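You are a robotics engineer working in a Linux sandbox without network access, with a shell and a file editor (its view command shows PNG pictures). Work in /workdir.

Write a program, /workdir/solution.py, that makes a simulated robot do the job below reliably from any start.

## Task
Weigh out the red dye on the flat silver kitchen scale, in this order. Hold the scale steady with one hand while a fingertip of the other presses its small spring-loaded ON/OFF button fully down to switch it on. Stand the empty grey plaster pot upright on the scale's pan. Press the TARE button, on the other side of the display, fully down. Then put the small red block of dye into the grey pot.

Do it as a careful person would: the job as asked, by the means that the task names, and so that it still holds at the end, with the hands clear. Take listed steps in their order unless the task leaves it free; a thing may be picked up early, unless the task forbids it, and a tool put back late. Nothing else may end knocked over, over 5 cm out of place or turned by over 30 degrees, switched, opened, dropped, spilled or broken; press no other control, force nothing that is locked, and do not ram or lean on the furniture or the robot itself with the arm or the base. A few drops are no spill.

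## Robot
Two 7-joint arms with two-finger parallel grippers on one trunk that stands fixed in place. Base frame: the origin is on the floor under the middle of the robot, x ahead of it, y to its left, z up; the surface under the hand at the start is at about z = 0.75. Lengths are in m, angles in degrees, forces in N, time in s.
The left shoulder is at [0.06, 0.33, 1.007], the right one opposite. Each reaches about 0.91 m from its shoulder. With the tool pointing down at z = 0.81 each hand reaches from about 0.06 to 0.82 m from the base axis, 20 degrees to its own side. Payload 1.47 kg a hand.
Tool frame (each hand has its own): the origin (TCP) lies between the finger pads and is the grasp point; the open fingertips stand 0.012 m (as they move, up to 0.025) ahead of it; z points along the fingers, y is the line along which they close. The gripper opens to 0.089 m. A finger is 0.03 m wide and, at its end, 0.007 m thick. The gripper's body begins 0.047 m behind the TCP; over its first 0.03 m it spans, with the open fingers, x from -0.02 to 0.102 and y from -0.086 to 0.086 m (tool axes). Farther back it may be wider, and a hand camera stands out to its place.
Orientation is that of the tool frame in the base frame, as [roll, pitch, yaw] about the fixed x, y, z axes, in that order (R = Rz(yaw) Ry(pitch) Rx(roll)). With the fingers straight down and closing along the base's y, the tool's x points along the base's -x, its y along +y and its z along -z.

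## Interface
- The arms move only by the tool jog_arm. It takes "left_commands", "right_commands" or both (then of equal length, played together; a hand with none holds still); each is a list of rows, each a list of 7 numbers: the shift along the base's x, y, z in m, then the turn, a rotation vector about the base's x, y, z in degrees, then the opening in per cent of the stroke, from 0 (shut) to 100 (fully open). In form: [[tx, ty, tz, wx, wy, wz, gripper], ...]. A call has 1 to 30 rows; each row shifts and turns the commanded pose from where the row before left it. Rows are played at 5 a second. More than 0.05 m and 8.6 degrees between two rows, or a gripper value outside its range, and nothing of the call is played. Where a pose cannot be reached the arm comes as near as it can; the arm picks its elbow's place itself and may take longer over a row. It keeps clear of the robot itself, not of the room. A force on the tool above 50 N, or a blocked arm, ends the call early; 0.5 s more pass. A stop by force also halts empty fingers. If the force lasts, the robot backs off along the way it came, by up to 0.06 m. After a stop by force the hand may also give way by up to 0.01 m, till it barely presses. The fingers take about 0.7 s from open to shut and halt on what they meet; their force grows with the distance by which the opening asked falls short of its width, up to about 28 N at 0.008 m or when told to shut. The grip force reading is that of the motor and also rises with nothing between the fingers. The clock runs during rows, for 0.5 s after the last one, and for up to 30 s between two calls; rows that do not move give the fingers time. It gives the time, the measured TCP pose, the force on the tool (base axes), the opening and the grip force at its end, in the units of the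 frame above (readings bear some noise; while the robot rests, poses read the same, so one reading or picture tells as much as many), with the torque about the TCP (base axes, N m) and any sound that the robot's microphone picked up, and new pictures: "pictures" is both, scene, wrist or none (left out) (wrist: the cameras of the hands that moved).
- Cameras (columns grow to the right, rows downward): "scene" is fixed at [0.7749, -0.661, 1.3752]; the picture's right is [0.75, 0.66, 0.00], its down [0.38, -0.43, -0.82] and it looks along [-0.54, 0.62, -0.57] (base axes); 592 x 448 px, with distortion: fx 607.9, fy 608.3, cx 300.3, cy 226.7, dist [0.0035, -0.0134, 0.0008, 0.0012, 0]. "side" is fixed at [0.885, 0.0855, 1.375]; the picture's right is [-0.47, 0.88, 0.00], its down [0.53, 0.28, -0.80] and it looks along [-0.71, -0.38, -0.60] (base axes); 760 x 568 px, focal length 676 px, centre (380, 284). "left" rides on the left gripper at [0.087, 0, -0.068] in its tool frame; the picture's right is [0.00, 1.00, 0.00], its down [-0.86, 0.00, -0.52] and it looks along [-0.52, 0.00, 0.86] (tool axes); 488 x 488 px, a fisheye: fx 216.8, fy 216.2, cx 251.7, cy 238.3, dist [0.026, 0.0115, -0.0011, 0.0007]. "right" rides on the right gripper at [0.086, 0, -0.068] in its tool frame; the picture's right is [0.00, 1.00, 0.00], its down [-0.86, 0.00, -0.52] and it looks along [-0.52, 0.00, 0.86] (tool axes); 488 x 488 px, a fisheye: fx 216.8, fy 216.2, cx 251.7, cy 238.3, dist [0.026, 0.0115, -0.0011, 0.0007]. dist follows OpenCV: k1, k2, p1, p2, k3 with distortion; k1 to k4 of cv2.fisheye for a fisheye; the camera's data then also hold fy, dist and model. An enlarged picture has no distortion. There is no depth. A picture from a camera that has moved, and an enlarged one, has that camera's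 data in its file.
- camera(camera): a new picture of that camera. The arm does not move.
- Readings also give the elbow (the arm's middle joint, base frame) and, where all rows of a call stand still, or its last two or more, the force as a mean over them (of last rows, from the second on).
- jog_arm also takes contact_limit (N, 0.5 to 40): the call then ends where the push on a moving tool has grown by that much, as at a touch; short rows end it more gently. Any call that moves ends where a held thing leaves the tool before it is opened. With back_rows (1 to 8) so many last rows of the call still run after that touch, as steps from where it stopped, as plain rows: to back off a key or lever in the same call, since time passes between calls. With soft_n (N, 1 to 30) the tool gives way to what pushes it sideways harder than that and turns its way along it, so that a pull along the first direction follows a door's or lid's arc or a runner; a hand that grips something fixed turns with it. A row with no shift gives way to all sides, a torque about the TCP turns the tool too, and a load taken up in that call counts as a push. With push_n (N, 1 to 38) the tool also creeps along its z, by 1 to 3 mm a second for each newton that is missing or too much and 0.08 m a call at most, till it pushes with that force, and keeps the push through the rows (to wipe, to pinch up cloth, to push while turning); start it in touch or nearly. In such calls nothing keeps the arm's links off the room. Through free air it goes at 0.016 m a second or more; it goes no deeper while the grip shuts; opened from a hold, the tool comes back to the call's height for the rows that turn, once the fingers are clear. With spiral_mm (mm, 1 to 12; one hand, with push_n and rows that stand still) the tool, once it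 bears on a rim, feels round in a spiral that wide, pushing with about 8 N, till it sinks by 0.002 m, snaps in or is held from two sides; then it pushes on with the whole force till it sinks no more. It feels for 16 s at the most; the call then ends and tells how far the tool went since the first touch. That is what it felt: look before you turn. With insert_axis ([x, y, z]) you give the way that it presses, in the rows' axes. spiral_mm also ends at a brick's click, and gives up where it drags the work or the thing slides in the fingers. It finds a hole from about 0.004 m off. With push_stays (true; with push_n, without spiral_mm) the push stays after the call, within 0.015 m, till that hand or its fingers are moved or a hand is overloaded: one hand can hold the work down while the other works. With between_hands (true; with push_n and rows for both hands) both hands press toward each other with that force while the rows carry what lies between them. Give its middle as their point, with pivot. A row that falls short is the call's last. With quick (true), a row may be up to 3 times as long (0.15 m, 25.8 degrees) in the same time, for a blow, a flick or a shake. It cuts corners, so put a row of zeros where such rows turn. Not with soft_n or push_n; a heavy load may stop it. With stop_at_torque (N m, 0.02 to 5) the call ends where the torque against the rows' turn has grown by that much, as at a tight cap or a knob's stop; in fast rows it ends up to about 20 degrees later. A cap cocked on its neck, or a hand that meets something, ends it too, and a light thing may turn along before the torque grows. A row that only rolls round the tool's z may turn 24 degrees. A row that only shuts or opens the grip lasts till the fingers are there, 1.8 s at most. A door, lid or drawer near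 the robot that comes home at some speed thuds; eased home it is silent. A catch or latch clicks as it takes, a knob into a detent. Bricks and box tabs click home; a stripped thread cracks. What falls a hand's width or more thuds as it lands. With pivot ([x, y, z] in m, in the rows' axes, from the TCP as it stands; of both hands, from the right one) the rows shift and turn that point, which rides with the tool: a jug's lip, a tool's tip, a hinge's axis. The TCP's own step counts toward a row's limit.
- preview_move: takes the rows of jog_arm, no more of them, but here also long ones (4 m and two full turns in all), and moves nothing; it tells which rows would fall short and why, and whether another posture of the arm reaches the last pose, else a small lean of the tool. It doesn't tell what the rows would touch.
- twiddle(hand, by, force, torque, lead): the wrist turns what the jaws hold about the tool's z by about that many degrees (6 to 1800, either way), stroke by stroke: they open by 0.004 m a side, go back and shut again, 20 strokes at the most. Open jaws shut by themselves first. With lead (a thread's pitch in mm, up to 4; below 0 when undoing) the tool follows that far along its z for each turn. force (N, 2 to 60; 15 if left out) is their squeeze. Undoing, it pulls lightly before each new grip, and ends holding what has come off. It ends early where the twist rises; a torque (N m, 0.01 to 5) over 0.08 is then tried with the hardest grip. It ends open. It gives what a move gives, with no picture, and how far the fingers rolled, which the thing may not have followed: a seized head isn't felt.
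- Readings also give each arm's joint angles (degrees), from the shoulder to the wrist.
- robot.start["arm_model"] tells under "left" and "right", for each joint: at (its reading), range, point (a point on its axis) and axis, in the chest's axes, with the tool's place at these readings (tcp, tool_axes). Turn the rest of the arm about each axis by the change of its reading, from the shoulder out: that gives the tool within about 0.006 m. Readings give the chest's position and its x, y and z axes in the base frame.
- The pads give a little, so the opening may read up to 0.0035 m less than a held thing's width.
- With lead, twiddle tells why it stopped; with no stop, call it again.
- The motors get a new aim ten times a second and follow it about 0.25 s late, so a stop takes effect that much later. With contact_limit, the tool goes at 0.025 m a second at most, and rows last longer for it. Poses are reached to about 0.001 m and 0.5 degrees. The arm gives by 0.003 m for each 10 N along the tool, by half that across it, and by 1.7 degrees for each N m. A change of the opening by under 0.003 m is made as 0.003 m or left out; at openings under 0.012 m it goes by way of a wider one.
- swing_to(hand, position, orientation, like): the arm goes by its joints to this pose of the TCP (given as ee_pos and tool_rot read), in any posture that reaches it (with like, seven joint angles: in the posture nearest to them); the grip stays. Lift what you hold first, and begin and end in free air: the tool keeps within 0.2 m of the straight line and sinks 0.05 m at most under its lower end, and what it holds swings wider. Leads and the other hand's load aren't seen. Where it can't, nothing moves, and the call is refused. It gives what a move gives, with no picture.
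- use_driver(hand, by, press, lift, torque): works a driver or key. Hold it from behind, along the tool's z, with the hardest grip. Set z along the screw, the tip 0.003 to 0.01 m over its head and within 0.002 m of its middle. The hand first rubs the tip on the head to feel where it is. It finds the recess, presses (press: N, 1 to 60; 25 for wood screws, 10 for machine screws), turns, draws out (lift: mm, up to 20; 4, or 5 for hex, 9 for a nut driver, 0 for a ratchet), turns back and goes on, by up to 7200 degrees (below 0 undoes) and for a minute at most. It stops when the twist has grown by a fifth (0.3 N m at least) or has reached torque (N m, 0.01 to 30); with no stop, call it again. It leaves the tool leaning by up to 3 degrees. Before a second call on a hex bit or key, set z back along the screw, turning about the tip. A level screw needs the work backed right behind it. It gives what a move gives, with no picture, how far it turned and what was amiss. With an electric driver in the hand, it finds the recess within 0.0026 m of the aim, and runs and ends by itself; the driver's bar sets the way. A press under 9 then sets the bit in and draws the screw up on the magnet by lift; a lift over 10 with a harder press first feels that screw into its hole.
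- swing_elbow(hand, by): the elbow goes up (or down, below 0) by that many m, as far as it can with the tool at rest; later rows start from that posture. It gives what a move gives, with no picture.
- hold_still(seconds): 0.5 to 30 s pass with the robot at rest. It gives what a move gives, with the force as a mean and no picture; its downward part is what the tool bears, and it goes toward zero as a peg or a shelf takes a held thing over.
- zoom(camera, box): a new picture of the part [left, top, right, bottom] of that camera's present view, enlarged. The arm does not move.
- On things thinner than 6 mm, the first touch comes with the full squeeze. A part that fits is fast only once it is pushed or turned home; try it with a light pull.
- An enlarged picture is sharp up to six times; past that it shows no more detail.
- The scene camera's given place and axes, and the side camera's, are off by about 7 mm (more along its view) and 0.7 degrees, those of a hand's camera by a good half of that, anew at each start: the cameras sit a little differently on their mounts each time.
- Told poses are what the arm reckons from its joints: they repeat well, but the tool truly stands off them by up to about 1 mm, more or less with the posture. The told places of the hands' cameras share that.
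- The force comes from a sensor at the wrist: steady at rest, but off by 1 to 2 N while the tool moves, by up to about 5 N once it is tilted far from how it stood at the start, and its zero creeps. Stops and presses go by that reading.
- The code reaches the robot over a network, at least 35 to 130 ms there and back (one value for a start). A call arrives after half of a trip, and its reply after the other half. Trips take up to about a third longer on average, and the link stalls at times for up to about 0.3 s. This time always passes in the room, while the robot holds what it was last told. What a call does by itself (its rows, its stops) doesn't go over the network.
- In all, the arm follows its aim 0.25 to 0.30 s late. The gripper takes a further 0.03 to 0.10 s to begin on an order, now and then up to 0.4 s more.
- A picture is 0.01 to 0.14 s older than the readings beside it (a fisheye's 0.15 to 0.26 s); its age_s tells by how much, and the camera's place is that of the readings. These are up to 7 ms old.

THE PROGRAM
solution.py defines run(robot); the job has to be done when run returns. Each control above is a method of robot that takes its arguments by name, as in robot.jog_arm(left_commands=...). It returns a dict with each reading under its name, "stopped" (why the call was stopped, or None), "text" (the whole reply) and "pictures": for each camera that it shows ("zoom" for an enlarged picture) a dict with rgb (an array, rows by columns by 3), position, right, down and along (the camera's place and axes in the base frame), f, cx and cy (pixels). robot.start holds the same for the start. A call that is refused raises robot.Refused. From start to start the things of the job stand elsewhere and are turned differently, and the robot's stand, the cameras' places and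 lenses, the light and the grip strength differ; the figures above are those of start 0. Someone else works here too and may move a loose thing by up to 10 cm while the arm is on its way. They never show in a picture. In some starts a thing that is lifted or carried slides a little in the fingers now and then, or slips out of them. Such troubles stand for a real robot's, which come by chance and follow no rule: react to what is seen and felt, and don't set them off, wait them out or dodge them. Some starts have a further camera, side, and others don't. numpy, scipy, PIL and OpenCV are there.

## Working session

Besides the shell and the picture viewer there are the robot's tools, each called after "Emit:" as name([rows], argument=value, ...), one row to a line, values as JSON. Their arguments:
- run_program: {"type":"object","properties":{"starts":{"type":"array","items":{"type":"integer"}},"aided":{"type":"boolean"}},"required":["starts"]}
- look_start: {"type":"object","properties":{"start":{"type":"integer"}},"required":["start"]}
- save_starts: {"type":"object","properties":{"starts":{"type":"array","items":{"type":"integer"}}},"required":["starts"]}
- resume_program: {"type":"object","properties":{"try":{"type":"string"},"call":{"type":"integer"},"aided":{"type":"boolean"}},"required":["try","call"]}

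Start 0 reads:
time_s: 0.0
left_ee_pos: [0.4629, 0.0085, 1.0336]
left_tool_rot: [-180.0, 0.1, -180.0]
left_ft_force: [0.0, 0.0, 0.0]
left_wrist_torque: [0.0, 0.0, 0.0]
left_gripper_width: 0.0888
left_grasp_force: 0.0
left_joint angles: [26.1, 7.3, 13.4, 97.5, -1.8, 75.4, -140.1]
left_elbow: [0.1329, 0.2799, 1.291]
right_ee_pos: [0.4509, -0.4676, 1.1182]
right_tool_rot: [-179.9, 0.1, -180.0]
right_ft_force: [0.0, 0.0, 0.0]
right_wrist_torque: [0.0, 0.0, 0.0]
right_gripper_width: 0.0888
right_grasp_force: 0.1
right_joint angles: [-67.9, -16.2, 40.6, 104.3, 10.4, 88.1, 151.2]
right_elbow: [0.075, -0.2769, 1.299]
chest position: [0.0001, -0.0002, 1.007]
chest axes: [[1.0, -0.0002, 0.0], [0.0002, 1.0, 0.0], [0.0, 0.0, 1.0]]
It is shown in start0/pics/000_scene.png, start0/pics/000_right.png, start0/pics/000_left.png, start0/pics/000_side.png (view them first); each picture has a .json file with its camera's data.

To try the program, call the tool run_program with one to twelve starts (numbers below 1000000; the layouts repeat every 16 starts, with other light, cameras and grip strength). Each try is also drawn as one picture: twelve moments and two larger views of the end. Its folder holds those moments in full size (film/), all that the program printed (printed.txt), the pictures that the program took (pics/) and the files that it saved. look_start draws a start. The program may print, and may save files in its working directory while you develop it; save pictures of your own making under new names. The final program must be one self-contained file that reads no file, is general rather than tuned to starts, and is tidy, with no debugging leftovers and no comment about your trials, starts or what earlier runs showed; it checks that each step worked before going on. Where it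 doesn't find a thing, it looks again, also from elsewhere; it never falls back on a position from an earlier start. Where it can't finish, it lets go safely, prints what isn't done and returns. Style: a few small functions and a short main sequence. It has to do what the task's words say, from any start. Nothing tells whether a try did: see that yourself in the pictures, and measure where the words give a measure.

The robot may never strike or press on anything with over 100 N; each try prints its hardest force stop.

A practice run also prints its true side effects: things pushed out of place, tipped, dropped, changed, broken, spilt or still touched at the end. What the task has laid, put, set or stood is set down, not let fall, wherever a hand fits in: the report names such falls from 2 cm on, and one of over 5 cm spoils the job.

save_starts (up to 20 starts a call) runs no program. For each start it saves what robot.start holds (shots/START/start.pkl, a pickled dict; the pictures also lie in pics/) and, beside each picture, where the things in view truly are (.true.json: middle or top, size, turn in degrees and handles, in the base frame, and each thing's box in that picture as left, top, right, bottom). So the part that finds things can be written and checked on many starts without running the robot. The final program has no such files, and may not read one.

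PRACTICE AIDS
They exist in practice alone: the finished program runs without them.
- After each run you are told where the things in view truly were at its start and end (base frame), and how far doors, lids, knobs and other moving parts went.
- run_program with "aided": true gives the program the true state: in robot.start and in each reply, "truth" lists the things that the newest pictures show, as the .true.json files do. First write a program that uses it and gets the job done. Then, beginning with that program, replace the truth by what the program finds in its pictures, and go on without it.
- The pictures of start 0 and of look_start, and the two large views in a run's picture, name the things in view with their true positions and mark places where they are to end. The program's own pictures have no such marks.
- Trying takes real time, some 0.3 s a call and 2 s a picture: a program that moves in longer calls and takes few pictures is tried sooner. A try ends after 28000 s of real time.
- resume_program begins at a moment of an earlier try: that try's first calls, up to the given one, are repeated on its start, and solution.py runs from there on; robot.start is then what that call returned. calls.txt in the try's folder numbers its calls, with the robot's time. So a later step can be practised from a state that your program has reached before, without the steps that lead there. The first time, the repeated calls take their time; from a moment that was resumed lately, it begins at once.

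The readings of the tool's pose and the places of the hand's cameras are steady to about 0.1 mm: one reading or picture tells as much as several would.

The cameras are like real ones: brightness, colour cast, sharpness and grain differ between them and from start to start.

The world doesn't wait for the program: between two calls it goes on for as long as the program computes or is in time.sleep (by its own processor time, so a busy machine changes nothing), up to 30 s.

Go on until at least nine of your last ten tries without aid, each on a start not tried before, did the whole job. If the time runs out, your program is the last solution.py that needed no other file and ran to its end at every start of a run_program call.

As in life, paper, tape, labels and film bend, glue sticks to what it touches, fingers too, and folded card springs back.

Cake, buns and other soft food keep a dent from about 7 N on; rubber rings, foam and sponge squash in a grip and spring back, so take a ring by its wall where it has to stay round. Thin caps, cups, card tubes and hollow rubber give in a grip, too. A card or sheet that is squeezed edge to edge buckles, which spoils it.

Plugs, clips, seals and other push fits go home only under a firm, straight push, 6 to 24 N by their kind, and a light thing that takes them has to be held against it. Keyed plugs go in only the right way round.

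```bash
cd /workdir; ls -laR . | head -50; cat start0/pics/*.json; nproc; free -g; python3 -c "import cv2, numpy, scipy; print(cv2.__version__, numpy.__version__, scipy.__version__)"; python3 --version; pip list 2>/dev/null
```

```text
.:
total 16
drwxr-xr-x  4 agent agent 4096 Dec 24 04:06 .
drwxr-xr-x 22 root  root  4096 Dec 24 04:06 ..
drwxr-xr-x  2 agent agent 4096 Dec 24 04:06 pics
drwxr-xr-x  3 agent agent 4096 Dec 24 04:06 start0

./pics:
total 8
drwxr-xr-x 2 agent agent 4096 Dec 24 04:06 .
drwxr-xr-x 4 agent agent 4096 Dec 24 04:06 ..

./start0:
total 12
drwxr-xr-x 3 agent agent 4096 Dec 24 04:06 .
drwxr-xr-x 4 agent agent 4096 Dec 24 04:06 ..
drwxr-xr-x 2 agent agent 4096 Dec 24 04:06 pics

./start0/pics:
total 1740
drwxr-xr-x 2 agent agent   4096 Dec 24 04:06 .
drwxr-xr-x 3 agent agent   4096 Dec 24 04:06 ..
-rw-r--r-- 1 agent agent    270 Jan  1  1970 000_left.json
-rw-r--r-- 1 agent agent 358265 Jan  1  1970 000_left.png
-rw-r--r-- 1 agent agent    269 Jan  1  1970 000_right.json
-rw-r--r-- 1 agent agent 343584 Jan  1  1970 000_right.png
-rw-r--r-- 1 agent agent    274 Jan  1  1970 000_scene.json
-rw-r--r-- 1 agent agent 375461 Jan  1  1970 000_scene.png
-rw-r--r-- 1 agent agent    196 Jan  1  1970 000_side.json
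-rw-r--r-- 1 agent agent 674920 Jan  1  1970 000_side.png
{"position": [0.3757, 0.0075, 1.1005], "right": [0.0003, 1.0, 0.0005], "down": [0.8551, -0.0006, 0.5184], "along": [0.5184, 0.0003, -0.8551], "f": 216.8, "cx": 251.7, "cy": 238.3, "fy": 216.2, "dist": [0.026, 0.0115, -0.0011, 0.0007], "model": "fisheye", "age_s": 0.206}{"position": [0.3637, -0.4678, 1.1862], "right": [0.001, 1.0, -0.0], "down": [0.8552, -0.0008, 0.5183], "along": [0.5183, -0.0005, -0.8552], "f": 216.8, "cx": 251.7, "cy": 238.3, "fy": 216.2, "dist": [0.026, 0.0115, -0.0011, 0.0007], "model": "fisheye", "age_s": 0.193}{"position": [0.7749, -0.661, 1.3752], "right": [0.7537, 0.6573, 0.0], "down": [0.377, -0.4323, -0.8191], "along": [-0.5384, 0.6173, -0.5736], "f": 607.9, "cx": 300.3, "cy": 226.7, "fy": 608.3, "dist": [0.0035, -0.0134, 0.0008, 0.0012, 0], "model": "radial", "age_s": 0.108}{"position": [0.885, 0.0855, 1.375], "right": [-0.4686, 0.8834, 0.0], "down": [0.5268, 0.2794, -0.8027], "along": [-0.7091, -0.3762, -0.5963], "f": 676.4, "cx": 380.0, "cy": 284.0, "age_s": 0.097}2
               total        used        free      shared  buff/cache   available
Mem:               3           0           3           0           0           3
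Swap:              0           0           0
4.12.0 2.3.5 1.16.1
Python 3.13.15
```

View /workdir/start0/pics/000_scene.png

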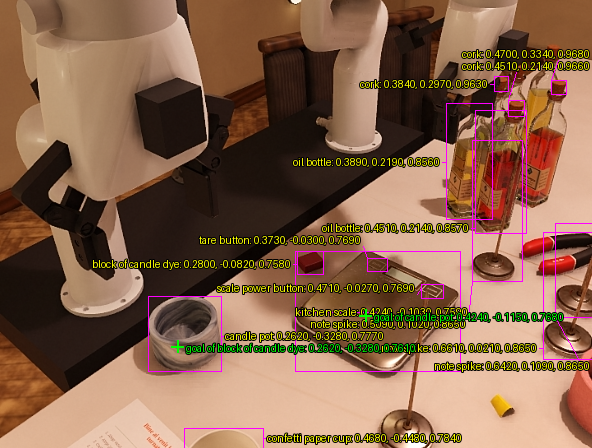

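View /workdir/start0/pics/000_right.png

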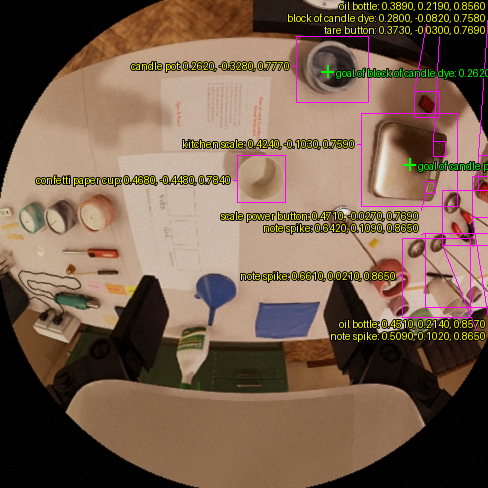

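View /workdir/start0/pics/000_left.png

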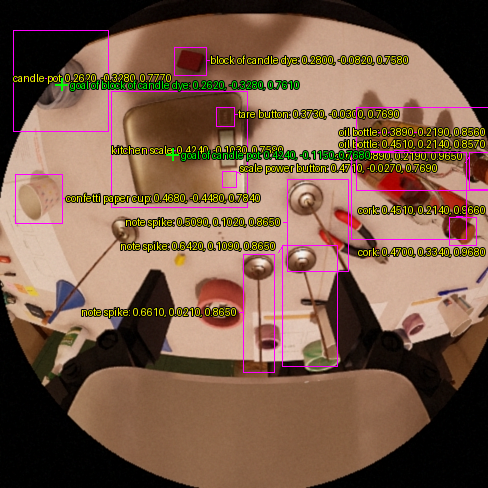

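View /workdir/start0/pics/000_side.png

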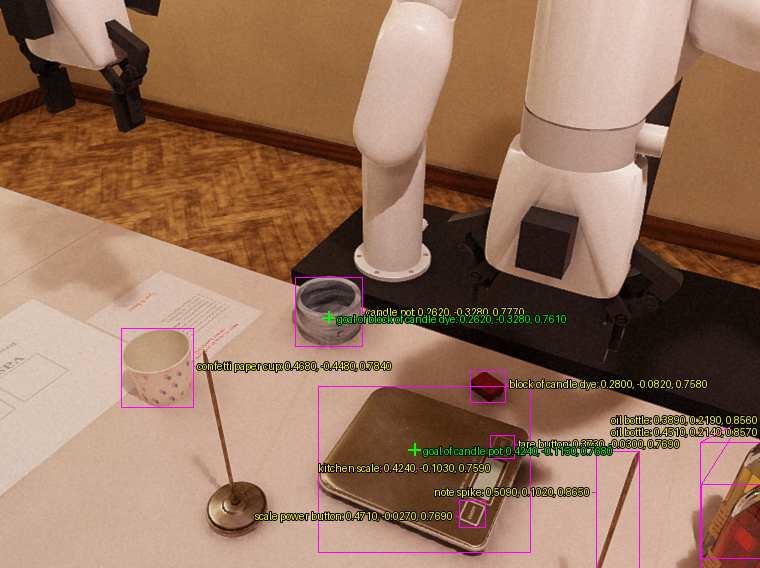

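Emit:
save_starts(starts=[0,1,2,3,4,5,6,7,8,9,10,11,12,13,14,15])

```text
shots/0: start.pkl, pics/000_scene.true.json, pics/000_right.true.json, pics/000_left.true.json, pics/000_side.true.json
shots/1: start.pkl, pics/000_scene.true.json, pics/000_right.true.json, pics/000_left.true.json, pics/000_side.true.json
shots/2: start.pkl, pics/000_scene.true.json, pics/000_right.true.json, pics/000_left.true.json, pics/000_side.true.json
shots/3: start.pkl, pics/000_scene.true.json, pics/000_right.true.json, pics/000_left.true.json, pics/000_side.true.json
shots/4: start.pkl, pics/000_scene.true.json, pics/000_right.true.json, pics/000_left.true.json, pics/000_side.true.json
shots/5: start.pkl, pics/000_scene.true.json, pics/000_right.true.json, pics/000_left.true.json, pics/000_side.true.json
shots/6: start.pkl, pics/000_scene.true.json, pics/000_right.true.json, pics/000_left.true.json, pics/000_side.true.json
shots/7: start.pkl, pics/000_scene.true.json, pics/000_right.true.json, pics/000_left.true.json, pics/000_side.true.json
shots/8: start.pkl, pics/000_scene.true.json, pics/000_right.true.json, pics/000_left.true.json, pics/000_side.true.json
shots/9: start.pkl, pics/000_scene.true.json, pics/000_right.true.json, pics/000_left.true.json, pics/000_side.true.json
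shots/10: start.pkl, pics/000_scene.true.json, pics/000_right.true.json, pics/000_left.true.json, pics/000_side.true.json
shots/11: start.pkl, pics/000_scene.true.json, pics/000_right.true.json, pics/000_left.true.json, pics/000_side.true.json
shots/12: start.pkl, pics/000_scene.true.json, pics/000_right.true.json, pics/000_left.true.json, pics/000_side.true.json
shots/13: start.pkl, pics/000_scene.true.json, pics/000_right.true.json, pics/000_left.true.json, pics/000_side.true.json
shots/14: start.pkl, pics/000_scene.true.json, pics/000_right.true.json, pics/000_left.true.json, pics/000_side.true.json
shots/15: start.pkl, pics/000_scene.true.json, pics/000_right.true.json, pics/000_left.true.json, pics/000_side.true.json
```

```bash
cd /workdir; ls -R shots/0; cat shots/0/pics/000_right.true.json; echo; cat shots/0/pics/000_scene.true.json; python3 -c "
import pickle
d=pickle.load(open('shots/0/start.pkl','rb'))
for k,v in d.items():
    if k=='pictures':
        for c,p in v.items(): print(c,{a:(b if a!='rgb' else b.shape) for a,b in p.items()})
    else: print(k,repr(v))
"
```

```text
shots/0:
pics
start.pkl

shots/0/pics:
000_left.json
000_left.png
000_left.true.json
000_right.json
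000_right.png
000_right.true.json
000_scene.json
000_scene.png
000_scene.true.json
000_side.json
000_side.png
000_side.true.json
{"time_s": 0.0, "things": [{"name": "kitchen scale", "centre": [0.424, -0.103, 0.759], "size": [0.175, 0.201, 0.018], "yaw": -178.0, "tilt": 0, "foot_top_z": [0.75, 0.768], "box": [361, 113, 457, 206]}, {"name": "scale power button", "centre": [0.471, -0.027, 0.769], "handles": [[0.471, -0.027, 0.77]], "moves": "slides", "axis": [0.0, 0.0, -1.0], "now": -0.0, "shut_open": [0.0, 0.001], "box": [425, 181, 435, 193]}, {"name": "candle pot", "centre": [0.262, -0.328, 0.777], "size": [0.092, 0.092, 0.054], "yaw": 54.0, "tilt": 0, "foot_top_z": [0.75, 0.804], "box": [296, 36, 368, 102]}, {"name": "scale pan", "top": [0.424, -0.115, 0.768], "size": [0.144, 0.116], "yaw": -178.0}, {"name": "tare button", "centre": [0.373, -0.03, 0.769], "handles": [[0.373, -0.03, 0.77]], "moves": "slides", "axis": [0.0, 0.0, -1.0], "now": -0.0, "shut_open": [0.0, 0.001], "box": [433, 141, 445, 156]}, {"name": "block of candle dye", "centre": [0.28, -0.082, 0.758], "size": [0.035, 0.028, 0.016], "yaw": -111.0, "tilt": 0, "foot_top_z": [0.75, 0.766], "box": [414, 91, 439, 117]}, {"name": "cork", "centre": [0.451, 0.214, 0.966], "size": [0.022, 0.021, 0.029], "yaw": -35.0, "tilt": 0, "foot_top_z": [0.952, 0.981]}, {"name": "cork", "centre": [0.389, 0.219, 0.965], "size": [0.022, 0.021, 0.029], "yaw": -36.0, "tilt": 0, "foot_top_z": [0.951, 0.98]}, {"name": "oil bottle", "centre": [0.451, 0.214, 0.857], "size": [0.046, 0.046, 0.214], "yaw": -35.0, "tilt": 0, "foot_top_z": [0.75, 0.964], "box": [472, 176, 510, 217]}, {"name": "note spike", "centre": [0.509, 0.102, 0.865], "size": [0.065, 0.065, 0.23], "yaw": -28.0, "tilt": 0, "foot_top_z": [0.75, 0.98], "box": [442, 190, 510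, 245]}, {"name": "oil bottle", "centre": [0.389, 0.219, 0.856], "size": [0.046, 0.046, 0.213], "yaw": -36.0, "tilt": 0, "foot_top_z": [0.75, 0.963], "box": [478, 155, 508, 190]}, {"name": "cork", "centre": [0.384, 0.297, 0.963], "size": [0.022, 0.021, 0.029], "yaw": -1.0, "tilt": 0, "foot_top_z": [0.949, 0.978]}, {"name": "cork", "centre": [0.47, 0.334, 0.968], "size": [0.022, 0.021, 0.029], "yaw": -15.0, "tilt": 0, "foot_top_z": [0.954, 0.983]}, {"name": "note spike", "centre": [0.661, 0.021, 0.865], "size": [0.065, 0.065, 0.23], "yaw": -34.0, "tilt": 0, "foot_top_z": [0.75, 0.98], "box": [402, 238, 470, 317]}, {"name": "note spike", "centre": [0.642, 0.109, 0.865], "size": [0.065, 0.065, 0.23], "yaw": -32.0, "tilt": 0, "foot_top_z": [0.75, 0.98], "box": [425, 233, 492, 307]}, {"name": "confetti paper cup", "centre": [0.468, -0.448, 0.784], "size": [0.081, 0.079, 0.067], "yaw": -39.0, "tilt": 0, "foot_top_z": [0.75, 0.817], "box": [237, 155, 285, 202]}]}
{"time_s": 0.0, "things": [{"name": "kitchen scale", "centre": [0.424, -0.103, 0.759], "size": [0.175, 0.201, 0.018], "yaw": -178.0, "tilt": 0, "foot_top_z": [0.75, 0.768], "box": [295, 251, 460, 371]}, {"name": "scale power button", "centre": [0.471, -0.027, 0.769], "handles": [[0.471, -0.027, 0.77]], "moves": "slides", "axis": [0.0, 0.0, -1.0], "now": -0.0, "shut_open": [0.0, 0.001], "box": [421, 284, 443, 298]}, {"name": "candle pot", "centre": [0.262, -0.328, 0.777], "size": [0.092, 0.092, 0.054], "yaw": 54.0, "tilt": 0, "foot_top_z": [0.75, 0.804], "box": [148, 296, 221, 371]}, {"name": "scale pan", "top": [0.424, -0.115, 0.768], "size": [0.144, 0.116], "yaw": -178.0}, {"name": "tare button", "centre": [0.373, -0.03, 0.769], "handles": [[0.373, -0.03, 0.77]], "moves": "slides", "axis": [0.0, 0.0, -1.0], "now": -0.0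, "shut_open": [0.0, 0.001], "box": [367, 258, 387, 271]}, {"name": "block of candle dye", "centre": [0.28, -0.082, 0.758], "size": [0.035, 0.028, 0.016], "yaw": -111.0, "tilt": 0, "foot_top_z": [0.75, 0.766], "box": [297, 251, 323, 274]}, {"name": "cork", "centre": [0.451, 0.214, 0.966], "size": [0.022, 0.021, 0.029], "yaw": -35.0, "tilt": 0, "foot_top_z": [0.952, 0.981], "box": [508, 100, 524, 116]}, {"name": "cork", "centre": [0.389, 0.219, 0.965], "size": [0.022, 0.021, 0.029], "yaw": -36.0, "tilt": 0, "foot_top_z": [0.951, 0.98]}, {"name": "oil bottle", "centre": [0.451, 0.214, 0.857], "size": [0.046, 0.046, 0.214], "yaw": -35.0, "tilt": 0, "foot_top_z": [0.75, 0.964], "box": [475, 110, 526, 233]}, {"name": "note spike", "centre": [0.509, 0.102, 0.865], "size": [0.065, 0.065, 0.23], "yaw": -28.0, "tilt": 0, "foot_top_z": [0.75, 0.98], "box": [472, 140, 522, 281]}, {"name": "oil bottle", "centre": [0.389, 0.219, 0.856], "size": [0.046, 0.046, 0.213], "yaw": -36.0, "tilt": 0, "foot_top_z": [0.75, 0.963], "box": [446, 103, 492, 219]}, {"name": "cork", "centre": [0.384, 0.297, 0.963], "size": [0.022, 0.021, 0.029], "yaw": -1.0, "tilt": 0, "foot_top_z": [0.949, 0.978], "box": [494, 76, 508, 91]}, {"name": "cork", "centre": [0.47, 0.334, 0.968], "size": [0.022, 0.021, 0.029], "yaw": -15.0, "tilt": 0, "foot_top_z": [0.954, 0.983], "box": [551, 80, 566, 94]}, {"name": "note spike", "centre": [0.661, 0.021, 0.865], "size": [0.065, 0.065, 0.23], "yaw": -34.0, "tilt": 0, "foot_top_z": [0.75, 0.98], "box": [543, 232, 603, 359]}, {"name": "note spike", "centre": [0.642, 0.109, 0.865], "size": [0.065, 0.065, 0.23], "yaw": -32.0, "tilt": 0, "foot_top_z": [0.75, 0.98], "box": [555, 223, 603, 317]}, {"name": "confetti paper cup", "centre": [0.468, -0.448, 0.784], "size": [0.081, 0.079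, 0.067], "yaw": -39.0, "tilt": 0, "foot_top_z": [0.75, 0.817], "box": [184, 428, 263, 457]}]}stopped None
text 'time_s: 0.0\nleft_ee_pos: [0.4629, 0.0085, 1.0336]\nleft_tool_rot: [-180.0, 0.1, -180.0]\nleft_ft_force: [0.0, 0.0, 0.0]\nleft_wrist_torque: [0.0, 0.0, 0.0]\nleft_gripper_width: 0.0888\nleft_grasp_force: 0.0\nleft_joint angles: [26.1, 7.3, 13.4, 97.5, -1.8, 75.4, -140.1]\nleft_elbow: [0.1329, 0.2799, 1.291]\nright_ee_pos: [0.4509, -0.4676, 1.1182]\nright_tool_rot: [-179.9, 0.1, -180.0]\nright_ft_force: [0.0, 0.0, 0.0]\nright_wrist_torque: [0.0, 0.0, 0.0]\nright_gripper_width: 0.0888\nright_grasp_force: 0.1\nright_joint angles: [-67.9, -16.2, 40.6, 104.3, 10.4, 88.1, 151.2]\nright_elbow: [0.075, -0.2769, 1.299]\nchest position: [0.0001, -0.0002, 1.007]\nchest axes: [[1.0, -0.0002, 0.0], [0.0002, 1.0, 0.0], [0.0, 0.0, 1.0]]'
time_s 0.0
left_ee_pos [0.4629, 0.0085, 1.0336]
left_tool_rot [-180.0, 0.1, -180.0]
left_ft_force [0.0, 0.0, 0.0]
left_wrist_torque [0.0, 0.0, 0.0]
left_gripper_width 0.0888
left_grasp_force 0.0
left_joint angles [26.1, 7.3, 13.4, 97.5, -1.8, 75.4, -140.1]
left_elbow [0.1329, 0.2799, 1.291]
right_ee_pos [0.4509, -0.4676, 1.1182]
right_tool_rot [-179.9, 0.1, -180.0]
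right_ft_force [0.0, 0.0, 0.0]
right_wrist_torque [0.0, 0.0, 0.0]
right_gripper_width 0.0888
right_grasp_force 0.1
right_joint angles [-67.9, -16.2, 40.6, 104.3, 10.4, 88.1, 151.2]
right_elbow [0.075, -0.2769, 1.299]
chest position [0.0001, -0.0002, 1.007]
chest axes [[1.0, -0.0002, 0.0], [0.0002, 1.0, 0.0], [0.0, 0.0, 1.0]]
scene {'position': array([ 0.7749, -0.661 ,  1.3752]), 'right': array([0.7537, 0.6573, 0.    ]), 'down': array([ 0.377 , -0.4323, -0.8191]), 'along': array([-0.5384,  0.6173, -0.5736]), 'f': 607.9, 'cx': 300.3, 'cy': 226.7, 'fy': 608.3, 'dist': array([ 0.0035, -0.0134,  0.0008,  0.0012,  0.    ]), 'model': 'radial', 'age_s': 0.108, 'rgb': (448, 592, 3)}
right {'position': array([ 0.3637, -0.4678,  1.1862]), 'right': array([ 0.001,  1.   , -0.   ]), 'down': array([ 8.552e-01, -8.000e-04,  5.183e-01]), 'along': array([ 5.183e-01, -5.000e-04, -8.552e-01]), 'f': 216.8, 'cx': 251.7, 'cy': 238.3, 'fy': 216.2, 'dist': array([ 0.026 ,  0.0115, -0.0011,  0.0007]), 'model': 'fisheye', 'age_s': 0.193, 'rgb': (488, 488, 3)}
left {'position': array([0.3757, 0.0075, 1.1005]), 'right': array([3.e-04, 1.e+00, 5.e-04]), 'down': array([ 8.551e-01, -6.000e-04,  5.184e-01]), 'along': array([ 5.184e-01,  3.000e-04, -8.551e-01]), 'f': 216.8, 'cx': 251.7, 'cy': 238.3, 'fy': 216.2, 'dist': array([ 0.026 ,  0.0115, -0.0011,  0.0007]), 'model': 'fisheye', 'age_s': 0.206, 'rgb': (488, 488, 3)}
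side {'position': array([0.885 , 0.0855, 1.375 ]), 'right': array([-0.4686,  0.8834,  0.    ]), 'down': array([ 0.5268,  0.2794, -0.8027]), 'along': array([-0.7091, -0.3762, -0.5963]), 'f': 676.4, 'cx': 380.0, 'cy': 284.0, 'age_s': 0.097, 'rgb': (568, 760, 3)}
arm_model {'left': {'at': [26.08, 7.25, 13.44, 97.48, -1.76, 75.39, -140.14], 'range': [[-175.0, 175.0], [-116.0, 118.0], [-175.0, 175.0], [-3.0, 181.0], [-175.0, 175.0], [-95.0, 178.0], [-175.0, 175.0]], 'point': [[0.06, 0.33, 0.0], [0.06, 0.33, 0.0], [0.0932, 0.3137, 0.2907], [0.1334, 0.2805, 0.2842], [0.4043, 0.0574, 0.2733], [0.4043, 0.0574, 0.2733], [0.4628, 0.0087, 0.1764]], 'axis': [[0.0, 0.0, -1.0], [0.4396, 0.8982, 0.0], [-0.1134, 0.0555, -0.992], [0.6346, 0.7723, -0.0293], [-0.7432, 0.6203, 0.2509], [0.6408, 0.7677, 0.0004], [-0.0013, 0.0006, 1.0]], 'slides': [False, False, False, False, False, False, False], 'tcp': [0.463, 0.0086, 0.0266], 'tool_axes': [[-1.0, -0.0002, -0.0013], [-0.0002, 1.0, -0.0006], [0.0013, -0.0006, -1.0]]}, 'right': {'at': [-67.94, -16.2, 40.59, 104.25, 10.44, 88.13, 151.2], 'range': [[-175.0, 175.0], [-116.0, 118.0], [-175.0, 175.0], [-3.0, 181.0], [-175.0, 175.0], [-95.0, 178.0], [-175.0, 175.0]], 'point': [[0.06, -0.33, 0.0], [0.06, -0.33, 0.0], [0.0293, -0.2543, 0.2814], [0.0753, -0.2769, 0.2925], [0.3841, -0.4308, 0.358], [0.3841, -0.4308, 0.358], [0.4508, -0.4675, 0.2611]], 'axis': [[0.0, 0.0, 1.0], [0.9268, 0.3755, 0.0], [-0.1047, 0.2585, 0.9603], [0.4692, 0.8642, -0.1815], [0.8757, -0.4819, -0.0311], [0.4822, 0.8761, -0.0004], [0.0012, -0.0011, -1.0]], 'slides': [False, False, False, False, False, False, False], 'tcp': [0.451, -0.4677, 0.1113], 'tool_axes': [[-1.0, 0.0004, -0.0012], [0.0004, 1.0, -0.0011], [0.0012, -0.0011, -1.0]]}}
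```

```bash
cd /workdir; mkdir -p dev; cat > dev/common.py <<'E'
import pickle, json, glob, numpy as np, cv2
def load(s):
    d=pickle.load(open(f'/workdir/shots/{s}/start.pkl','rb'))
    things={}
    for f in glob.glob(f'/workdir/shots/{s}/pics/*.true.json'):
        for t in json.load(open(f))['things']:
            things[(t['name'],tuple(t.get('centre',t.get('top'))))]=t
    return d,list(things.values())
def get(th,n):
    for t in th:
        if t['name']==n: return t
E
cd dev; python3 -c "
from common import *
for s in range(16):
    d,th=load(s)
    print('==',s,d['left_ee_pos'],d['left_tool_rot'],d['right_ee_pos'],d['right_tool_rot'],d['chest position'],list(d['pictures']),d['pictures']['scene']['position'],d['pictures']['scene']['rgb'].shape,d['pictures']['left']['rgb'].shape)
    for t in sorted(th,key=lambda t:t['name']):
        if t['name']!='cork': print('  ',t['name'],t.get('centre',t.get('top')),t.get('size'),t.get('yaw'))
"

```

```text
== 0 [0.4629, 0.0085, 1.0336] [-180.0, 0.1, -180.0] [0.4509, -0.4676, 1.1182] [-179.9, 0.1, -180.0] [0.0001, -0.0002, 1.007] ['scene', 'right', 'left', 'side'] [ 0.7749 -0.661   1.3752] (448, 592, 3) (488, 488, 3)
   block of candle dye [0.28, -0.082, 0.758] [0.035, 0.028, 0.016] -111.0
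   candle pot [0.262, -0.328, 0.777] [0.092, 0.092, 0.054] 54.0
   confetti paper cup [0.468, -0.448, 0.784] [0.081, 0.079, 0.067] -39.0
   kitchen scale [0.424, -0.103, 0.759] [0.175, 0.201, 0.018] -178.0
   note spike [0.509, 0.102, 0.865] [0.065, 0.065, 0.23] -28.0
   note spike [0.661, 0.021, 0.865] [0.065, 0.065, 0.23] -34.0
   note spike [0.642, 0.109, 0.865] [0.065, 0.065, 0.23] -32.0
   oil bottle [0.451, 0.214, 0.857] [0.046, 0.046, 0.214] -35.0
   oil bottle [0.389, 0.219, 0.856] [0.046, 0.046, 0.213] -36.0
   scale pan [0.424, -0.115, 0.768] [0.144, 0.116] -178.0
   scale power button [0.471, -0.027, 0.769] None None
   tare button [0.373, -0.03, 0.769] None None
== 1 [0.3757, 0.1103, 1.0879] [-180.0, 0.0, 179.9] [0.4191, -0.2836, 1.1163] [-179.9, 0.0, 179.9] [-0.0, -0.0001, 1.0068] ['scene', 'right', 'left', 'side'] [ 0.4001 -0.7043  1.3691] (448, 592, 3) (488, 488, 3)
   block of candle dye [0.346, -0.085, 0.758] [0.035, 0.028, 0.016] -50.0
   candle pot [0.32, -0.247, 0.777] [0.092, 0.092, 0.054] -32.0
   confetti paper cup [0.468, -0.348, 0.784] [0.081, 0.079, 0.067] -39.0
   kitchen scale [0.313, 0.077, 0.759] [0.175, 0.201, 0.018] -76.0
   note spike [0.509, 0.202, 0.865] [0.065, 0.065, 0.23] -28.0
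   oil bottle [0.389, 0.319, 0.856] [0.046, 0.046, 0.213] -36.0
   oil bottle [0.451, 0.314, 0.857] [0.046, 0.046, 0.214] -35.0
   oil bottle [0.384, 0.397, 0.855] [0.046, 0.046, 0.211] -1.0
   scale pan [0.325, 0.08, 0.768] [0.144, 0.116] -76.0
   scale power button [0.229, 0.106, 0.769] None None
   tare button [0.253, 0.011, 0.769] None None
== 2 [0.3549, 0.1653, 1.1079] [-180.0, 0.0, 180.0] [0.3624, -0.1485, 1.0868] [180.0, 0.0, -180.0] [0.0001, 0.0001, 1.0069] ['scene', 'right', 'left', 'side'] [1.0052 0.4272 1.3601] (448, 592, 3) (488, 488, 3)
   block of candle dye [0.537, -0.244, 0.758] [0.035, 0.028, 0.016] 166.0
   candle pot [0.645, -0.102, 0.777] [0.092, 0.092, 0.054] 150.0
   kitchen scale [0.594, 0.186, 0.759] [0.175, 0.201, 0.018] -77.0
   scale pan [0.606, 0.189, 0.768] [0.144, 0.116] -77.0
   scale power button [0.51, 0.217, 0.769] None None
   tare button [0.532, 0.121, 0.769] None None
== 3 [0.3451, 0.1851, 1.1186] [180.0, 0.0, 180.0] [0.4248, -0.1837, 1.0802] [180.0, 0.1, 180.0] [0.0, 0.0, 1.007] ['scene', 'right', 'left', 'side'] [-0.0599 -0.3952  1.5081] (448, 592, 3) (488, 488, 3)
   block of candle dye [0.213, -0.093, 0.758] [0.035, 0.028, 0.016] 103.0
   candle pot [0.453, -0.12, 0.777] [0.092, 0.092, 0.054] -93.0
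   kitchen scale [0.327, 0.091, 0.759] [0.175, 0.201, 0.018] 173.0
   oil bottle [0.389, 0.269, 0.856] [0.046, 0.046, 0.213] -36.0
   oil bottle [0.451, 0.264, 0.857] [0.046, 0.046, 0.214] -35.0
   oil bottle [0.384, 0.347, 0.855] [0.046, 0.046, 0.211] -1.0
   oil bottle [0.47, 0.384, 0.858] [0.046, 0.046, 0.216] -15.0
   red-taped note spike [0.573, -0.204, 0.866] [0.065, 0.065, 0.232] -37.0
   scale pan [0.326, 0.079, 0.768] [0.144, 0.116] 173.0
   scale power button [0.384, 0.159, 0.769] None None
   tare button [0.287, 0.171, 0.769] None None
== 4 [0.3877, 0.0569, 1.1064] [-180.0, 0.0, 180.0] [0.3763, -0.2695, 1.1055] [-180.0, 0.0, -180.0] [0.0003, 0.0001, 1.007] ['scene', 'right', 'left', 'side'] [0.5596 0.5189 1.3616] (448, 592, 3) (488, 488, 3)
   block of candle dye [0.32, -0.316, 0.758] [0.035, 0.028, 0.016] -91.0
   candle pot [0.25, -0.159, 0.777] [0.092, 0.092, 0.054] -117.0
   confetti paper cup [0.468, -0.398, 0.784] [0.081, 0.079, 0.067] -39.0
   kitchen scale [0.302, 0.085, 0.759] [0.175, 0.201, 0.018] 55.0
   note spike [0.509, 0.152, 0.865] [0.065, 0.065, 0.23] -28.0
   oil bottle [0.389, 0.269, 0.856] [0.046, 0.046, 0.213] -36.0
   oil bottle [0.451, 0.264, 0.857] [0.046, 0.046, 0.214] -35.0
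   red-taped note spike [0.573, -0.204, 0.866] [0.065, 0.065, 0.232] -37.0
   scale pan [0.292, 0.092, 0.768] [0.144, 0.116] 55.0
   scale power button [0.335, 0.002, 0.769] None None
   tare button [0.391, 0.083, 0.769] None None
== 5 [0.4523, 0.0977, 1.0358] [-180.0, 0.0, -180.0] [0.3579, -0.1584, 1.0926] [-180.0, -0.4, 179.8] [-0.0001, 0.0001, 1.0071] ['scene', 'right', 'left', 'side'] [ 0.8805 -0.4783  1.7865] (448, 592, 3) (488, 488, 3)
   block of candle dye [0.282, -0.095, 0.758] [0.035, 0.028, 0.016] 61.0
   candle pot [0.334, -0.262, 0.777] [0.092, 0.092, 0.054] -66.0
   kitchen scale [0.387, 0.063, 0.759] [0.175, 0.201, 0.018] -172.0
   note spike [0.509, 0.152, 0.865] [0.065, 0.065, 0.23] -28.0
   note spike [0.642, 0.159, 0.865] [0.065, 0.065, 0.23] -32.0
   oil bottle [0.45, 0.264, 0.857] [0.046, 0.046, 0.214] -35.0
   oil bottle [0.389, 0.269, 0.856] [0.046, 0.046, 0.213] -36.0
   oil bottle [0.384, 0.347, 0.855] [0.046, 0.046, 0.211] -1.0
   scale pan [0.389, 0.052, 0.768] [0.144, 0.116] -172.0
   scale power button [0.426, 0.144, 0.769] None None
   tare button [0.329, 0.131, 0.769] None None
== 6 [0.3893, 0.0377, 1.0561] [180.0, 0.0, 179.9] [0.4842, -0.4364, 1.037] [-180.0, 0.0, 180.0] [-0.0001, 0.0001, 1.0069] ['scene', 'right', 'left', 'side'] [0.8187 0.1924 1.4231] (448, 592, 3) (488, 488, 3)
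   block of candle dye [0.308, -0.148, 0.758] [0.035, 0.028, 0.016] 79.0
   candle pot [0.256, -0.286, 0.777] [0.092, 0.092, 0.054] 148.0
   confetti paper cup [0.468, -0.398, 0.784] [0.081, 0.079, 0.067] -39.0
   kitchen scale [0.445, -0.012, 0.759] [0.175, 0.201, 0.018] 99.0
   leaflet [0.351, -0.487, 0.75] None None
   note spike [0.509, 0.152, 0.865] [0.065, 0.065, 0.23] -28.0
   oil bottle [0.389, 0.269, 0.856] [0.046, 0.046, 0.213] -36.0
   oil bottle [0.451, 0.264, 0.857] [0.046, 0.046, 0.214] -35.0
   paper mat [0.616, -0.579, 0.75] None None
   scale pan [0.433, -0.014, 0.768] [0.144, 0.116] 99.0
   scale power button [0.526, -0.049, 0.769] None None
   tare button [0.511, 0.048, 0.769] None None
== 7 [0.3865, 0.0577, 1.1018] [-180.0, 0.0, 179.9] [0.4515, -0.3198, 1.0292] [180.0, 0.0, 180.0] [-0.0001, 0.0001, 1.0069] ['scene', 'right', 'left', 'side'] [0.753  0.3106 1.3236] (448, 592, 3) (488, 488, 3)
   block of candle dye [0.389, -0.189, 0.758] [0.035, 0.028, 0.016] -11.0
   candle pot [0.28, -0.309, 0.777] [0.092, 0.092, 0.054] 148.0
   confetti paper cup [0.468, -0.398, 0.784] [0.081, 0.079, 0.067] -39.0
   kitchen scale [0.349, 0.049, 0.759] [0.175, 0.201, 0.018] -3.0
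   leaflet [0.351, -0.487, 0.75] None None
   note spike [0.509, 0.152, 0.865] [0.065, 0.065, 0.23] -28.0
   oil bottle [0.389, 0.269, 0.856] [0.046, 0.046, 0.213] -36.0
   oil bottle [0.451, 0.264, 0.857] [0.046, 0.046, 0.214] -35.0
   red-taped note spike [0.573, -0.204, 0.866] [0.065, 0.065, 0.232] -37.0
   scale pan [0.35, 0.061, 0.768] [0.144, 0.116] -3.0
   scale power button [0.297, -0.023, 0.769] None None
   tare button [0.395, -0.028, 0.769] None None
== 8 [0.4618, -0.0271, 1.0926] [180.0, 0.0, 179.9] [0.4217, -0.4129, 1.0516] [180.0, 0.0, -180.0] [0.0001, -0.0, 1.007] ['scene', 'right', 'left', 'side'] [ 0.7884 -0.529   1.3551] (448, 592, 3) (488, 488, 3)
   block of candle dye [0.237, -0.171, 0.758] [0.035, 0.028, 0.016] -19.0
   candle pot [0.275, -0.3, 0.777] [0.092, 0.092, 0.054] -121.0
   confetti paper cup [0.468, -0.448, 0.784] [0.081, 0.079, 0.067] -39.0
   kitchen scale [0.281, -0.018, 0.759] [0.175, 0.201, 0.018] 101.0
   leaflet [0.351, -0.537, 0.75] None None
   note spike [0.509, 0.102, 0.865] [0.065, 0.065, 0.23] -28.0
   oil bottle [0.451, 0.214, 0.857] [0.046, 0.046, 0.214] -35.0
   oil bottle [0.389, 0.219, 0.856] [0.046, 0.046, 0.213] -36.0
   red-taped note spike [0.573, -0.254, 0.866] [0.065, 0.065, 0.232] -37.0
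   scale pan [0.269, -0.02, 0.768] [0.144, 0.116] 101.0
   scale power button [0.363, -0.052, 0.769] None None
   tare button [0.345, 0.044, 0.769] None None
== 9 [0.3747, 0.1123, 1.1141] [-180.0, -0.1, 180.0] [0.4794, -0.3166, 1.042] [179.9, 0.0, 179.9] [0.0001, 0.0, 1.007] ['scene', 'right', 'left', 'side'] [0.6432 0.3234 1.4849] (448, 592, 3) (488, 488, 3)
   block of candle dye [0.423, -0.11, 0.758] [0.035, 0.028, 0.016] 89.0
   candle pot [0.303, -0.303, 0.777] [0.092, 0.092, 0.054] 13.0
   confetti paper cup [0.468, -0.398, 0.784] [0.081, 0.079, 0.067] -39.0
   kitchen scale [0.387, 0.063, 0.759] [0.175, 0.201, 0.018] -172.0
   leaflet [0.351, -0.487, 0.75] None None
   oil bottle [0.389, 0.269, 0.856] [0.046, 0.046, 0.213] -36.0
   oil bottle [0.451, 0.264, 0.857] [0.046, 0.046, 0.214] -35.0
   red-taped note spike [0.573, -0.204, 0.866] [0.065, 0.065, 0.232] -37.0
   scale pan [0.389, 0.051, 0.768] [0.144, 0.116] -172.0
   scale power button [0.426, 0.144, 0.769] None None
   tare button [0.329, 0.131, 0.769] None None
== 10 [0.474, 0.3607, 1.0395] [-180.0, 0.0, -180.0] [0.3848, -0.0712, 1.0766] [-180.0, 0.0, -180.0] [-0.0002, -0.0, 1.0069] ['scene', 'right', 'left', 'side'] [0.84   0.3567 1.433 ] (448, 592, 3) (488, 488, 3)
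   block of candle dye [0.441, -0.041, 0.758] [0.035, 0.028, 0.016] 123.0
   candle pot [0.24, -0.096, 0.777] [0.092, 0.092, 0.054] -5.0
   kitchen scale [0.307, 0.158, 0.759] [0.175, 0.201, 0.018] 81.0
   oil bottle [0.451, 0.314, 0.857] [0.046, 0.046, 0.214] -35.0
   oil bottle [0.47, 0.434, 0.858] [0.046, 0.046, 0.216] -15.0
   oil bottle [0.389, 0.319, 0.856] [0.046, 0.046, 0.213] -36.0
   oil bottle [0.384, 0.397, 0.855] [0.046, 0.046, 0.211] -1.0
   oil bottle [0.383, 0.474, 0.856] [0.046, 0.046, 0.212] -16.0
   scale pan [0.295, 0.16, 0.768] [0.144, 0.116] 81.0
   scale power button [0.373, 0.098, 0.769] None None
   tare button [0.388, 0.195, 0.769] None None
== 11 [0.3867, 0.063, 1.1129] [-179.9, 0.1, 179.9] [0.3769, -0.2691, 1.1193] [179.9, 0.0, -180.0] [0.0, -0.0, 1.0071] ['scene', 'right', 'left', 'side'] [ 0.7407 -0.4959  1.3263] (448, 592, 3) (488, 488, 3)
   block of candle dye [0.266, -0.08, 0.758] [0.035, 0.028, 0.016] 147.0
   candle pot [0.4, -0.162, 0.777] [0.092, 0.092, 0.054] -129.0
   confetti paper cup [0.518, -0.348, 0.784] [0.081, 0.079, 0.067] -39.0
   kitchen scale [0.412, 0.024, 0.759] [0.175, 0.201, 0.018] 4.0
   leaflet [0.401, -0.437, 0.75] None None
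   note spike [0.559, 0.202, 0.865] [0.065, 0.065, 0.23] -28.0
   oil bottle [0.439, 0.319, 0.856] [0.046, 0.046, 0.213] -36.0
   oil bottle [0.501, 0.314, 0.857] [0.046, 0.046, 0.214] -35.0
   scale pan [0.411, 0.036, 0.768] [0.144, 0.116] 4.0
   scale power button [0.368, -0.054, 0.769] None None
   tare button [0.466, -0.047, 0.769] None None
== 12 [0.3844, 0.0735, 1.0836] [179.9, -0.1, -180.0] [0.3981, -0.2363, 1.0972] [180.0, 0.0, 179.9] [-0.0, -0.0, 1.0069] ['scene', 'right', 'left', 'side'] [0.7661 0.176  1.4825] (448, 592, 3) (488, 488, 3)
   block of candle dye [0.292, -0.279, 0.758] [0.035, 0.028, 0.016] -93.0
   candle pot [0.421, -0.206, 0.777] [0.092, 0.092, 0.054] -156.0
   confetti paper cup [0.468, -0.348, 0.784] [0.081, 0.079, 0.067] -39.0
   kitchen scale [0.335, 0.065, 0.759] [0.175, 0.201, 0.018] 102.0
   leaflet [0.351, -0.437, 0.75] None None
   note spike [0.509, 0.202, 0.865] [0.065, 0.065, 0.23] -28.0
   oil bottle [0.389, 0.319, 0.856] [0.046, 0.046, 0.213] -36.0
   oil bottle [0.451, 0.314, 0.857] [0.046, 0.046, 0.214] -35.0
   red-taped note spike [0.573, -0.154, 0.866] [0.065, 0.065, 0.232] -37.0
   scale pan [0.323, 0.063, 0.768] [0.144, 0.116] 102.0
   scale power button [0.418, 0.032, 0.769] None None
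   tare button [0.398, 0.128, 0.769] None None
== 13 [0.3895, 0.0374, 1.0527] [180.0, 0.0, 179.9] [0.4095, -0.3425, 1.0788] [-180.0, 0.0, 180.0] [0.0001, -0.0, 1.0069] ['scene', 'right', 'left', 'side'] [ 0.8181 -0.484   1.3743] (448, 592, 3) (488, 488, 3)
   block of candle dye [0.242, -0.156, 0.758] [0.035, 0.028, 0.016] -37.0
   candle pot [0.314, -0.367, 0.777] [0.092, 0.092, 0.054] -164.0
   confetti paper cup [0.468, -0.448, 0.784] [0.081, 0.079, 0.067] -39.0
   kitchen scale [0.319, 0.035, 0.759] [0.175, 0.201, 0.018] 67.0
   note spike [0.509, 0.102, 0.865] [0.065, 0.065, 0.23] -28.0
   oil bottle [0.389, 0.219, 0.856] [0.046, 0.046, 0.213] -36.0
   oil bottle [0.451, 0.214, 0.857] [0.046, 0.046, 0.214] -35.0
   oil bottle [0.384, 0.297, 0.855] [0.046, 0.046, 0.211] -1.0
   scale pan [0.308, 0.04, 0.768] [0.144, 0.116] 67.0
   scale power button [0.369, -0.039, 0.769] None None
   tare button [0.407, 0.052, 0.769] None None
== 14 [0.3811, 0.0857, 1.1198] [-179.9, -0.2, -179.9] [0.3821, -0.261, 1.0685] [179.9, 0.1, -180.0] [0.0, 0.0, 1.0072] ['scene', 'right', 'left', 'side'] [-0.1393 -0.3886  1.5688] (448, 592, 3) (488, 488, 3)
   block of candle dye [0.298, -0.395, 0.758] [0.035, 0.028, 0.016] 155.0
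   candle pot [0.427, -0.183, 0.777] [0.092, 0.092, 0.054] 63.0
   confetti paper cup [0.468, -0.448, 0.784] [0.081, 0.079, 0.067] -39.0
   kitchen scale [0.319, 0.048, 0.759] [0.175, 0.201, 0.018] 66.0
   oil bottle [0.389, 0.219, 0.856] [0.046, 0.046, 0.213] -36.0
   oil bottle [0.451, 0.214, 0.857] [0.046, 0.046, 0.214] -35.0
   oil bottle [0.384, 0.297, 0.855] [0.046, 0.046, 0.211] -1.0
   red-taped note spike [0.573, -0.254, 0.866] [0.065, 0.065, 0.232] -37.0
   scale pan [0.308, 0.053, 0.768] [0.144, 0.116] 66.0
   scale power button [0.368, -0.027, 0.769] None None
   tare button [0.407, 0.063, 0.769] None None
== 15 [0.4329, 0.1638, 1.0636] [180.0, 0.0, -180.0] [0.4296, -0.1721, 1.0424] [-180.0, 0.0, -180.0] [0.0, -0.0001, 1.0071] ['scene', 'right', 'left', 'side'] [ 0.7891 -0.2098  1.4266] (448, 592, 3) (488, 488, 3)
   block of candle dye [0.304, -0.237, 0.758] [0.035, 0.028, 0.016] 59.0
   candle pot [0.396, -0.115, 0.777] [0.092, 0.092, 0.054] 121.0
   confetti paper cup [0.468, -0.348, 0.784] [0.081, 0.079, 0.067] -39.0
   kitchen scale [0.303, 0.154, 0.759] [0.175, 0.201, 0.018] -76.0
   note spike [0.509, 0.202, 0.865] [0.065, 0.065, 0.23] -28.0
   oil bottle [0.451, 0.314, 0.857] [0.046, 0.046, 0.214] -35.0
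   oil bottle [0.389, 0.319, 0.856] [0.046, 0.046, 0.213] -36.0
   red-taped note spike [0.573, -0.154, 0.866] [0.065, 0.065, 0.232] -37.0
   scale pan [0.315, 0.157, 0.768] [0.144, 0.116] -76.0
   scale power button [0.219, 0.183, 0.769] None None
   tare button [0.243, 0.088, 0.769] None None
```

```bash
cd /workdir/dev; python3 -c "
from common import *
for cam in ['scene','side','left','right']:
  for half in (0,1):
    ims=[]
    for s in range(8*half,8*half+8):
        d,th=load(s)
        im=cv2.resize(d['pictures'][cam]['rgb'],(500,380) if cam in('scene','side') else (488,488))[:,:,::-1].copy()
        cv2.putText(im,str(s),(5,25),0,0.8,(0,255,0),2)
        ims.append(im)
    cv2.imwrite(f'm_{cam}{half}.png',np.vstack([np.hstack(ims[i:i+4]) for i in (0,4)]))
"

```

```text
(no output)
```

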